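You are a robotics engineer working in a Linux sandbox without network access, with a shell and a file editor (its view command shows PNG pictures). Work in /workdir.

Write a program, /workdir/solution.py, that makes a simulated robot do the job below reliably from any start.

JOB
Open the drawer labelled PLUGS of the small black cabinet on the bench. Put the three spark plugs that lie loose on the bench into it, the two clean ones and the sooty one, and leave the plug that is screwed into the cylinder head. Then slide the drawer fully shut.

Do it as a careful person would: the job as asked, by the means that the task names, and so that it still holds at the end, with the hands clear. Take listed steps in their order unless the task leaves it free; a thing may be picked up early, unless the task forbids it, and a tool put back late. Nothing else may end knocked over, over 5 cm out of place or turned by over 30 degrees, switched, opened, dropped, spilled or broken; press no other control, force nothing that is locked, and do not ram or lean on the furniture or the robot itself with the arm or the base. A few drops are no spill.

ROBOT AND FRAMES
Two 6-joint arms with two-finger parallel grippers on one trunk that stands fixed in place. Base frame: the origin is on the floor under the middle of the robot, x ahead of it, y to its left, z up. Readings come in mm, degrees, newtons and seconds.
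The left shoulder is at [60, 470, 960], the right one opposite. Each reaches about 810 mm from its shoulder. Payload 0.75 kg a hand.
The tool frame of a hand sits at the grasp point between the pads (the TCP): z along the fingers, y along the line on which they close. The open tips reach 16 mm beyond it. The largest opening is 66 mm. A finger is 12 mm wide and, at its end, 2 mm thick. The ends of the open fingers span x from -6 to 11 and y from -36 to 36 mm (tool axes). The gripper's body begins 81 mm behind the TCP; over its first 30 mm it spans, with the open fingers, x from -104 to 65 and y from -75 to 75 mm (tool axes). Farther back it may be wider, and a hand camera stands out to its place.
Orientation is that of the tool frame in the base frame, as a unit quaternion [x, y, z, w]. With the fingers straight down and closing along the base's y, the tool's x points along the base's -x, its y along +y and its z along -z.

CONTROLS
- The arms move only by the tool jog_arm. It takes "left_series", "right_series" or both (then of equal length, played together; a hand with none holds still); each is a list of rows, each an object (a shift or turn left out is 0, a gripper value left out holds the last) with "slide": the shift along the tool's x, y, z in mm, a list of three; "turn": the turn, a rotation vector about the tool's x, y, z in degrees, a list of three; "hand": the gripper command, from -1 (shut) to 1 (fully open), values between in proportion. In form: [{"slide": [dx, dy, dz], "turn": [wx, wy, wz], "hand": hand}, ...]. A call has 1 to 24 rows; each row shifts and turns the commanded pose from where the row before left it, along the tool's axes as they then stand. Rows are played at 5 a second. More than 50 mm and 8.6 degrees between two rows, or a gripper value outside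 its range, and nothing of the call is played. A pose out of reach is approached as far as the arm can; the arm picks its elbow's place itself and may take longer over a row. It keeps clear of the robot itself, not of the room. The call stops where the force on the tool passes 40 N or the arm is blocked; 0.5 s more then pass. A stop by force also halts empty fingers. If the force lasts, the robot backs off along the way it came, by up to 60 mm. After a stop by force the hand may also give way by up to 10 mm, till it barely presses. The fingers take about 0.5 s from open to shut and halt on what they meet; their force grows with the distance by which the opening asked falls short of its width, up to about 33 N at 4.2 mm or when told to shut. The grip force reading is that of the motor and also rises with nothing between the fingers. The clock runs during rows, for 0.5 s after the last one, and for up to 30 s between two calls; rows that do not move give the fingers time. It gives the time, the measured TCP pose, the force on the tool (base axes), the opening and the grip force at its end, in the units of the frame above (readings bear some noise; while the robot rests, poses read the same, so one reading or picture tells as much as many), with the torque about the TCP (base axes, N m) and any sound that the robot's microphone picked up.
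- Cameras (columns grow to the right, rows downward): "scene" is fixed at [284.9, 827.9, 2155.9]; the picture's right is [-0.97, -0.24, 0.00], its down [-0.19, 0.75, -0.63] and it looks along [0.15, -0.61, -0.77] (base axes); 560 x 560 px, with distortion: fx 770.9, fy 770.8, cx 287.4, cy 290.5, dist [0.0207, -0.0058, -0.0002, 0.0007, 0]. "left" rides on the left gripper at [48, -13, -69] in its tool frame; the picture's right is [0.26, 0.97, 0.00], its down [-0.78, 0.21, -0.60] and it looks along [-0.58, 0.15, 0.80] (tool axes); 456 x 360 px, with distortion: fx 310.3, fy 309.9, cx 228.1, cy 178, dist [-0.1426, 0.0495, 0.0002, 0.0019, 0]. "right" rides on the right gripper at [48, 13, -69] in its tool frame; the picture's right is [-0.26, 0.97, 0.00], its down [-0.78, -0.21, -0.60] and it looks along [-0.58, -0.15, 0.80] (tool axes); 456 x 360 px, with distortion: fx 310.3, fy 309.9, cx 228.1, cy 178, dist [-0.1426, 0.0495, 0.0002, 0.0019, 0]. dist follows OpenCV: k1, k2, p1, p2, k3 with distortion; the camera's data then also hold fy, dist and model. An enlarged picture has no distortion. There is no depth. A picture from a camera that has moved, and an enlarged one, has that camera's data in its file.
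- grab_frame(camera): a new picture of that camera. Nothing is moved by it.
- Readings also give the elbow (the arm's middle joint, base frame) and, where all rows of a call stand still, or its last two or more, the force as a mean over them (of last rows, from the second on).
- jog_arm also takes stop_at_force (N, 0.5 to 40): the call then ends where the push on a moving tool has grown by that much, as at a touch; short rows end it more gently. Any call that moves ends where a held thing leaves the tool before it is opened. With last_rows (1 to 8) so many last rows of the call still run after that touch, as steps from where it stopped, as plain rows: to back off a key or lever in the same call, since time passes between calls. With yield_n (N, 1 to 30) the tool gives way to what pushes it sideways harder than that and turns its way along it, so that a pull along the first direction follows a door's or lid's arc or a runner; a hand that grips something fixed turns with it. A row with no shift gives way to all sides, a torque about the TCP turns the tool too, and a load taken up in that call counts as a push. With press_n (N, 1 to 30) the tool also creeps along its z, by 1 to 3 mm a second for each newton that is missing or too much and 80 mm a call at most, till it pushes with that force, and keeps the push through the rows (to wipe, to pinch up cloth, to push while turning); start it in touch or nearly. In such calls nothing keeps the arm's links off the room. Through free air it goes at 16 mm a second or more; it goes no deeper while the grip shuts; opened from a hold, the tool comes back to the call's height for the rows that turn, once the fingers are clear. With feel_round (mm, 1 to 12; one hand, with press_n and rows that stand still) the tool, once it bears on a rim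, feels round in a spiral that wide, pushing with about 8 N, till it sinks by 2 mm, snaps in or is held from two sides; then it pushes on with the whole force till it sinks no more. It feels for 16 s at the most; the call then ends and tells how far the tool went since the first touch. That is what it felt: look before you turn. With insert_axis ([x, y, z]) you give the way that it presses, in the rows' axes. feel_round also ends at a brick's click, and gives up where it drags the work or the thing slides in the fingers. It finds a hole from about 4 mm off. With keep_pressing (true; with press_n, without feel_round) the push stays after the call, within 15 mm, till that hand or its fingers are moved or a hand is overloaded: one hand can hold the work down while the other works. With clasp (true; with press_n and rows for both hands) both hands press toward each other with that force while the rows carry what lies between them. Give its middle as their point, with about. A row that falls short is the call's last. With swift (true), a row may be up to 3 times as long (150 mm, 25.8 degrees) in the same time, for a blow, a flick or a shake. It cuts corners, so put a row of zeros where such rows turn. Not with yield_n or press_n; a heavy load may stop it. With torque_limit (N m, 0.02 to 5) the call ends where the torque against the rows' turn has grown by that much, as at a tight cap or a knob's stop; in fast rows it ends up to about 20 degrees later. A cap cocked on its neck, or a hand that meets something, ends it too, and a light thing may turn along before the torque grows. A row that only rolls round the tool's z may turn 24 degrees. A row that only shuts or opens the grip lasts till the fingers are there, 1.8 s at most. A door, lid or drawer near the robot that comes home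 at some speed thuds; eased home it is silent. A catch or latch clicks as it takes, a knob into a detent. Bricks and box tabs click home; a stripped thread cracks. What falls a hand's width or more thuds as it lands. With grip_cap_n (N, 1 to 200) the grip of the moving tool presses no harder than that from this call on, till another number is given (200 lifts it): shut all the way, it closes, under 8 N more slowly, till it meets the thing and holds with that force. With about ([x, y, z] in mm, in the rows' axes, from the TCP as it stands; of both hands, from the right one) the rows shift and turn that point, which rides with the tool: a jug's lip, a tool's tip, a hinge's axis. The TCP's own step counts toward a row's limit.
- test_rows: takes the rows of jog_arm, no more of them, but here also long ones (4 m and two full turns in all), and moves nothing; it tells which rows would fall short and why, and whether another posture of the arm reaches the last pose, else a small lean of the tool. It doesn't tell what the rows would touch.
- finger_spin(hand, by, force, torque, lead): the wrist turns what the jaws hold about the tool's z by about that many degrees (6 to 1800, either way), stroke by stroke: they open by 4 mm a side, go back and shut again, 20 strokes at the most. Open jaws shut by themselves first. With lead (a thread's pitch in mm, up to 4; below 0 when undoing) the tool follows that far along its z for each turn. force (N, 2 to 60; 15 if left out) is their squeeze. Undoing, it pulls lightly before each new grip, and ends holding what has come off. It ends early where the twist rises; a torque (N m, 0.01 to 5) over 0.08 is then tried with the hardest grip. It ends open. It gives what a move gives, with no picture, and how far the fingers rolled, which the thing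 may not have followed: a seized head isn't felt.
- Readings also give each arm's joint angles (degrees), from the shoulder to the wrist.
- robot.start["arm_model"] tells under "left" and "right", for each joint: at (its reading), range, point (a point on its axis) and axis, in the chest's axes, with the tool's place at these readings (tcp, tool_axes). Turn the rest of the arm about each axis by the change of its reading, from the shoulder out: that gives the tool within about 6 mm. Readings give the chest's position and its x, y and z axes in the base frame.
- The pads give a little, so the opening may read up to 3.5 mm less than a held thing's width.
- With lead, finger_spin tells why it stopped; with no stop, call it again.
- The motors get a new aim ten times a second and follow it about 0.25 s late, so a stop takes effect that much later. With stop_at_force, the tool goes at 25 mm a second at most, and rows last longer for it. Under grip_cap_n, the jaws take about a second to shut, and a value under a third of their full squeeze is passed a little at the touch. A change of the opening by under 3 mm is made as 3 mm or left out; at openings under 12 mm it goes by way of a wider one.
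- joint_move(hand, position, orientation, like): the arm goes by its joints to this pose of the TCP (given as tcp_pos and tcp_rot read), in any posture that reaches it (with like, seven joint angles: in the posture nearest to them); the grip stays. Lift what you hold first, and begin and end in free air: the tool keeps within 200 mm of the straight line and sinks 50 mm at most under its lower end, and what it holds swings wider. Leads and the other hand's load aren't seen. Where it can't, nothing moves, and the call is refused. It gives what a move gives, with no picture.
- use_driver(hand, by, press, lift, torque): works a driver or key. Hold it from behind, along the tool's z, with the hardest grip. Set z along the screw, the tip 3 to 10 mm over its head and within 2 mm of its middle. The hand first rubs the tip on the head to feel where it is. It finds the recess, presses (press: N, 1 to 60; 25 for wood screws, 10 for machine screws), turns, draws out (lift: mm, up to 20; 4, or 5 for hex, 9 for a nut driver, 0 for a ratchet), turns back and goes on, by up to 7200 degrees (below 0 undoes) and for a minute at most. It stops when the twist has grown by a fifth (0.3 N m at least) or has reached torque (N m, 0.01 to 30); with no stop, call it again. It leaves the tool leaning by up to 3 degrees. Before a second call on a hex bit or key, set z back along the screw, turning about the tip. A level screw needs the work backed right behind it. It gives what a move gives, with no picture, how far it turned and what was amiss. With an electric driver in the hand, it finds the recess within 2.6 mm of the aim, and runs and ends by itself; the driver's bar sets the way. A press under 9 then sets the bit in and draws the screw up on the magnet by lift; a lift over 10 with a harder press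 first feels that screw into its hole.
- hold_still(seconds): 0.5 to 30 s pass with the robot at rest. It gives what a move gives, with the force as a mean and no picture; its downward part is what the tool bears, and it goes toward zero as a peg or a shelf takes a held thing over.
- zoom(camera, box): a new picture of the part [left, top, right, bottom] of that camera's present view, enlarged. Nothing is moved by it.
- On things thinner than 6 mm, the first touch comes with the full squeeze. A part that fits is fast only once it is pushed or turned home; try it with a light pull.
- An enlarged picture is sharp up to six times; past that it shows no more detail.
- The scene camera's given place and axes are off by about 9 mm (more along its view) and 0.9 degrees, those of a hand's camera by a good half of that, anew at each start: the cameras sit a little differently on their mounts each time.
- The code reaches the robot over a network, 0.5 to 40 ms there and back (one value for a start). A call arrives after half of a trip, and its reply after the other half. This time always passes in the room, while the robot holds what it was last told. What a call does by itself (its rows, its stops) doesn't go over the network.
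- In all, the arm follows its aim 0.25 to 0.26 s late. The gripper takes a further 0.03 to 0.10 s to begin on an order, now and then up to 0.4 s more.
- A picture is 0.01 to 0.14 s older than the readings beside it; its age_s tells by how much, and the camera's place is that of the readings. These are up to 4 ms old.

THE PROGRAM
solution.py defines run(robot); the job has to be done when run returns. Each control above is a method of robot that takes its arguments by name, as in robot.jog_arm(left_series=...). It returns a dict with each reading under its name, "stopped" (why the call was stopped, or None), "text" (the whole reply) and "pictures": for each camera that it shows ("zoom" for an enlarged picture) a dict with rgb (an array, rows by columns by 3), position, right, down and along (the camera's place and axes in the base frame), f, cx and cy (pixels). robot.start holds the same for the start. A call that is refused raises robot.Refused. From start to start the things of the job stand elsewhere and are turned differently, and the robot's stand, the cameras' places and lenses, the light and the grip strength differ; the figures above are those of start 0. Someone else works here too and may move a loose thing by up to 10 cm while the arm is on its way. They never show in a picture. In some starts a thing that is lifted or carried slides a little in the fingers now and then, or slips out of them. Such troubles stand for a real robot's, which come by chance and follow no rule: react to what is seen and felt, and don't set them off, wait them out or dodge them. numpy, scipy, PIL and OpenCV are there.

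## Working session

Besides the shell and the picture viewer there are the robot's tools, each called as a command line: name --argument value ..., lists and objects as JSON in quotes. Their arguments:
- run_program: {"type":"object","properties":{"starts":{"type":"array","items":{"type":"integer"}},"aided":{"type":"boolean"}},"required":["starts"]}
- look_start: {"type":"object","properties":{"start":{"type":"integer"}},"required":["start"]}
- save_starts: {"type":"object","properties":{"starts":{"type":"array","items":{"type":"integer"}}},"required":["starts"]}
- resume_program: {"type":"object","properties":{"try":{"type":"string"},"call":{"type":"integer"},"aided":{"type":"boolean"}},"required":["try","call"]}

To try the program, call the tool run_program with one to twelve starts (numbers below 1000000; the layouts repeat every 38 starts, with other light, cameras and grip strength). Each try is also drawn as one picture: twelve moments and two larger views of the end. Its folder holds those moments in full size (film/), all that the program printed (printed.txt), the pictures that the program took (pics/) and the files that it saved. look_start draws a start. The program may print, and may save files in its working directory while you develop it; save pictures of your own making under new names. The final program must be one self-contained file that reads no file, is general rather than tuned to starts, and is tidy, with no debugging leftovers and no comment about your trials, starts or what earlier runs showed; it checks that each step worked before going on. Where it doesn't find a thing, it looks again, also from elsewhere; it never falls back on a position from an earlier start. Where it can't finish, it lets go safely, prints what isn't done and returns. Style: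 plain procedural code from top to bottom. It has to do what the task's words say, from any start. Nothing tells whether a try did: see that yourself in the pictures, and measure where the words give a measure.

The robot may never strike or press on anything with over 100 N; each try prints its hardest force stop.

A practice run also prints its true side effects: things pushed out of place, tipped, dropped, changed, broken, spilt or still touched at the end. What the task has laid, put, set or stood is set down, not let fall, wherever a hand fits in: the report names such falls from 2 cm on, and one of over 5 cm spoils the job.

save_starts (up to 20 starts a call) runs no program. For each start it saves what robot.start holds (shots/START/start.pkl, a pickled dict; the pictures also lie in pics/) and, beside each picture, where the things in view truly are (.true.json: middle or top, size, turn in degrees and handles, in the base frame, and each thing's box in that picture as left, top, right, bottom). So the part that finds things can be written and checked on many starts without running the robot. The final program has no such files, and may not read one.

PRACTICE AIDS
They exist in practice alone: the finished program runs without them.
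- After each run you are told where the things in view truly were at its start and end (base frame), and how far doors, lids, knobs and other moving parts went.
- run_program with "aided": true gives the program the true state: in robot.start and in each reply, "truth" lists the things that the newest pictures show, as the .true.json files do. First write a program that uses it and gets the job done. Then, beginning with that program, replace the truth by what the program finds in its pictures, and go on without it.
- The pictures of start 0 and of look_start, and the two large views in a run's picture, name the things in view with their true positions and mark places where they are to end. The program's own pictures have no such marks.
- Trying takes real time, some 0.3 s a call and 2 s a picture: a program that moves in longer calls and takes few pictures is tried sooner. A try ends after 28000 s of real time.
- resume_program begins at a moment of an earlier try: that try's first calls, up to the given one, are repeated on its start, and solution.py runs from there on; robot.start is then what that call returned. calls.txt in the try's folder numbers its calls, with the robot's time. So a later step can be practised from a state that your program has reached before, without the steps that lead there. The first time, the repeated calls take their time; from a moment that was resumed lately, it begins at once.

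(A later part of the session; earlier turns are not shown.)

View /workdir/tmp/b.png

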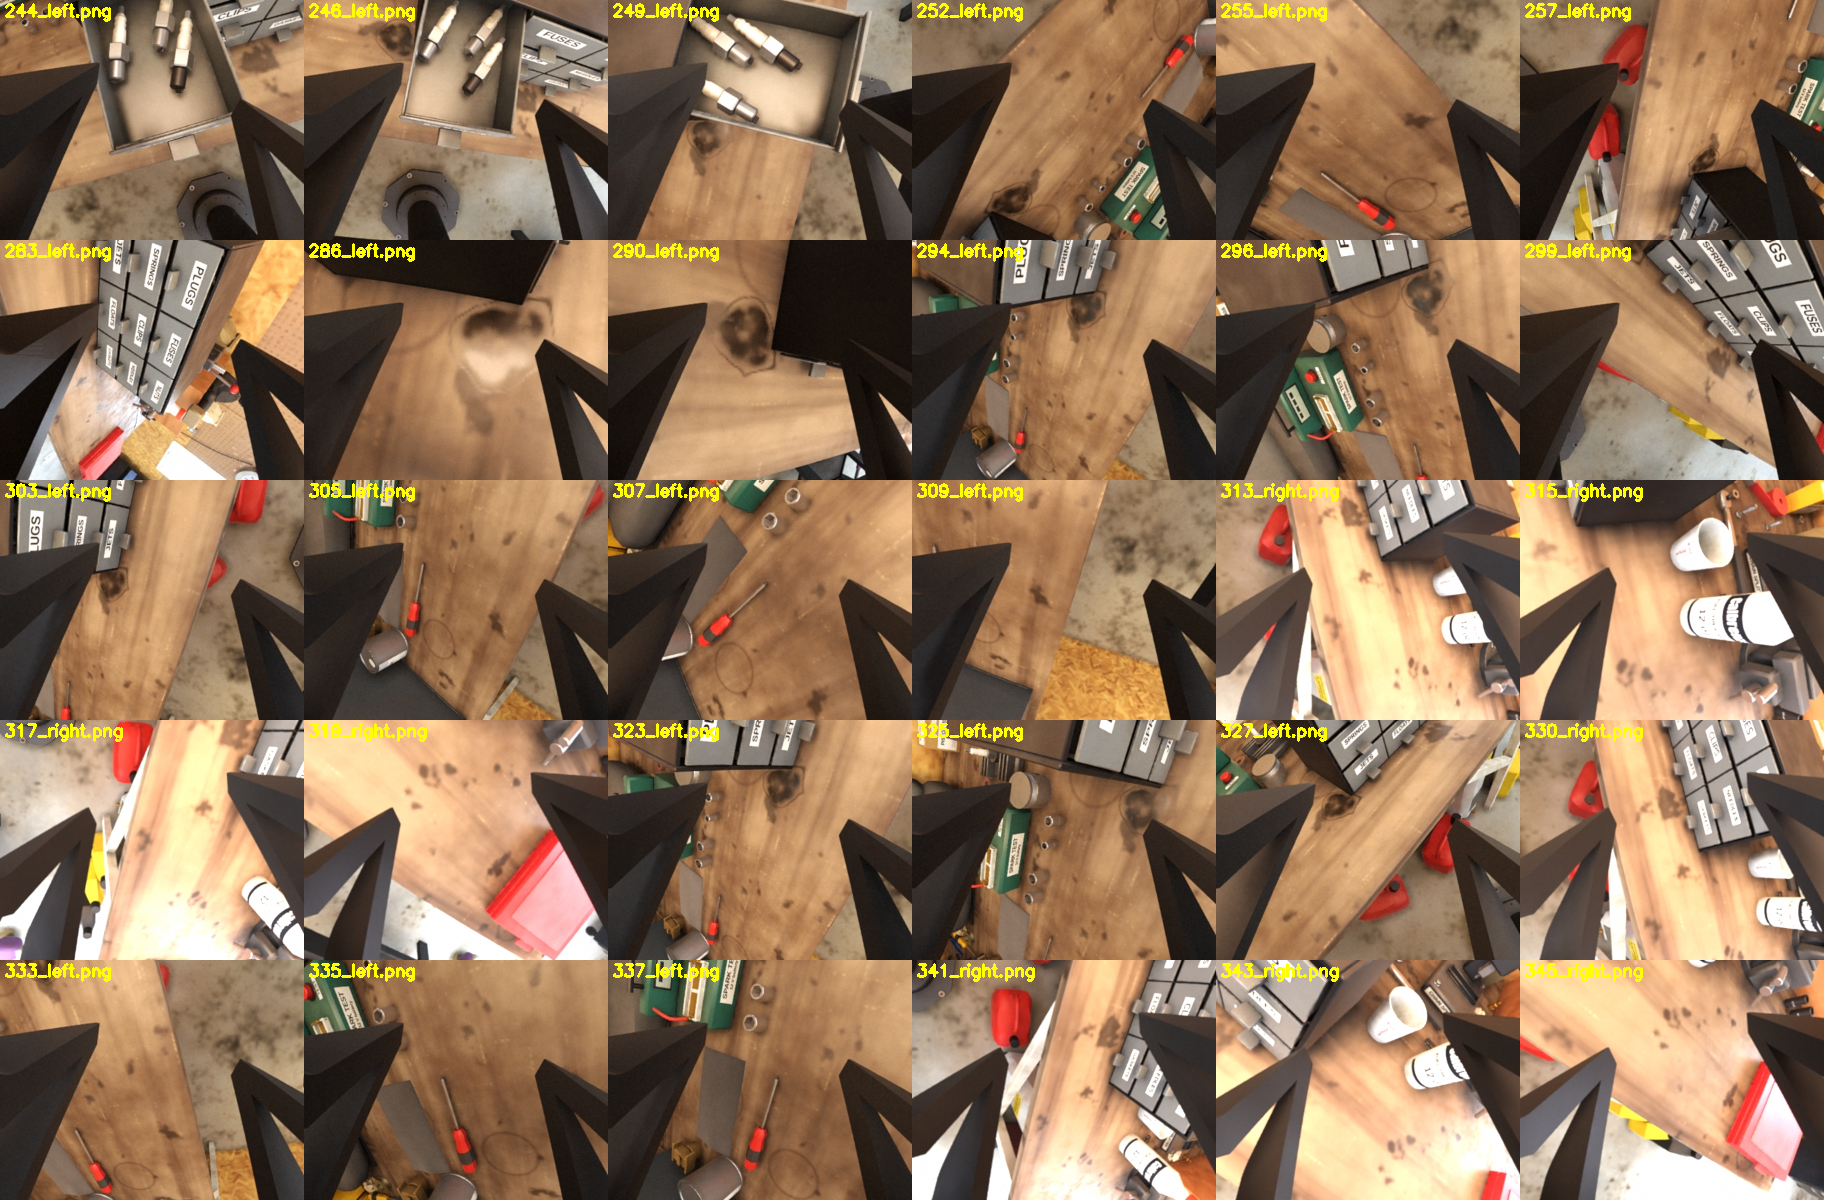

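View /workdir/runs/033_start147/film.png

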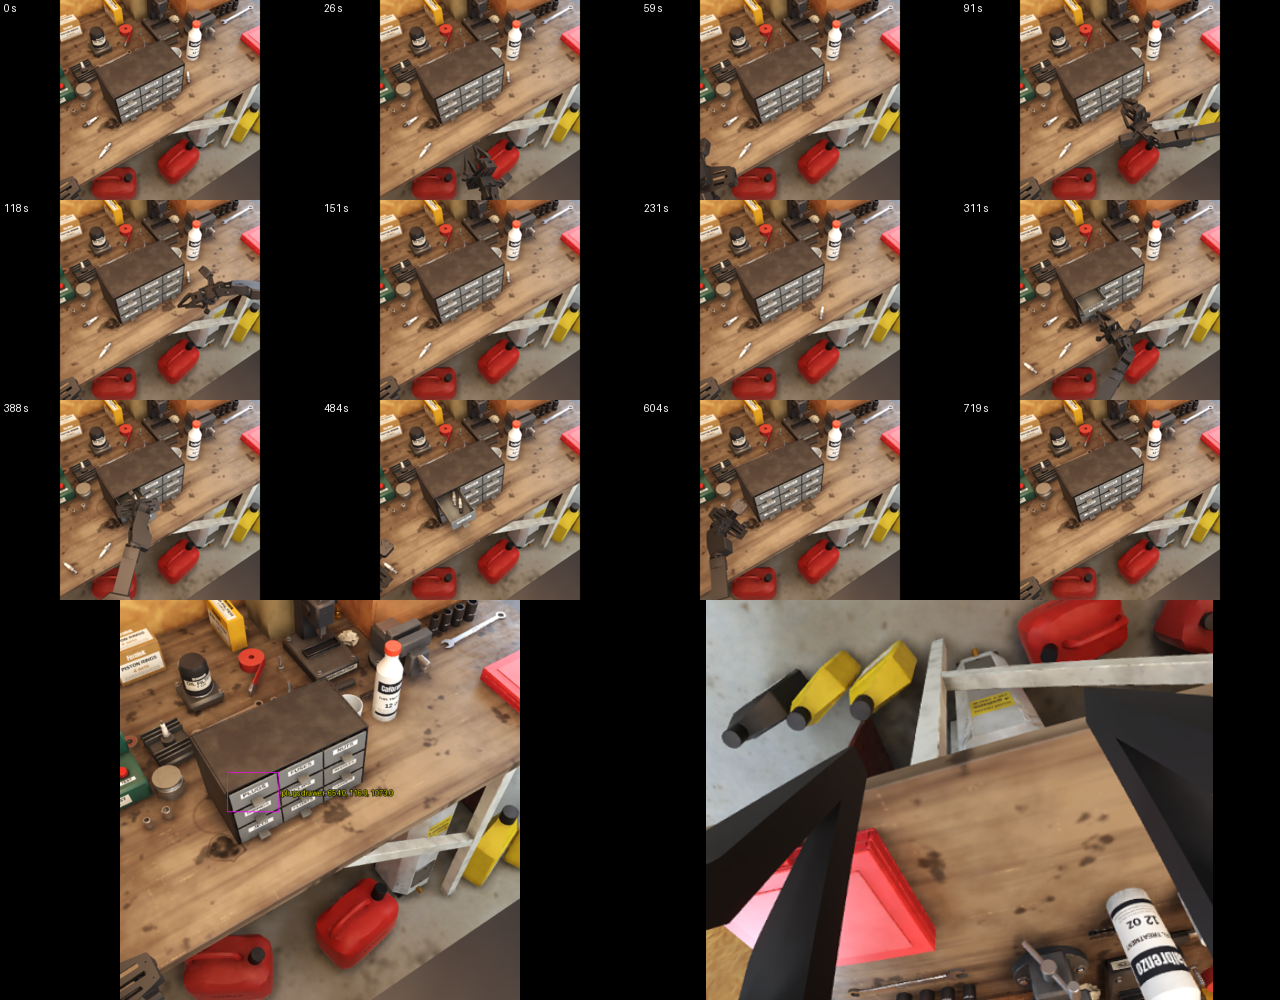

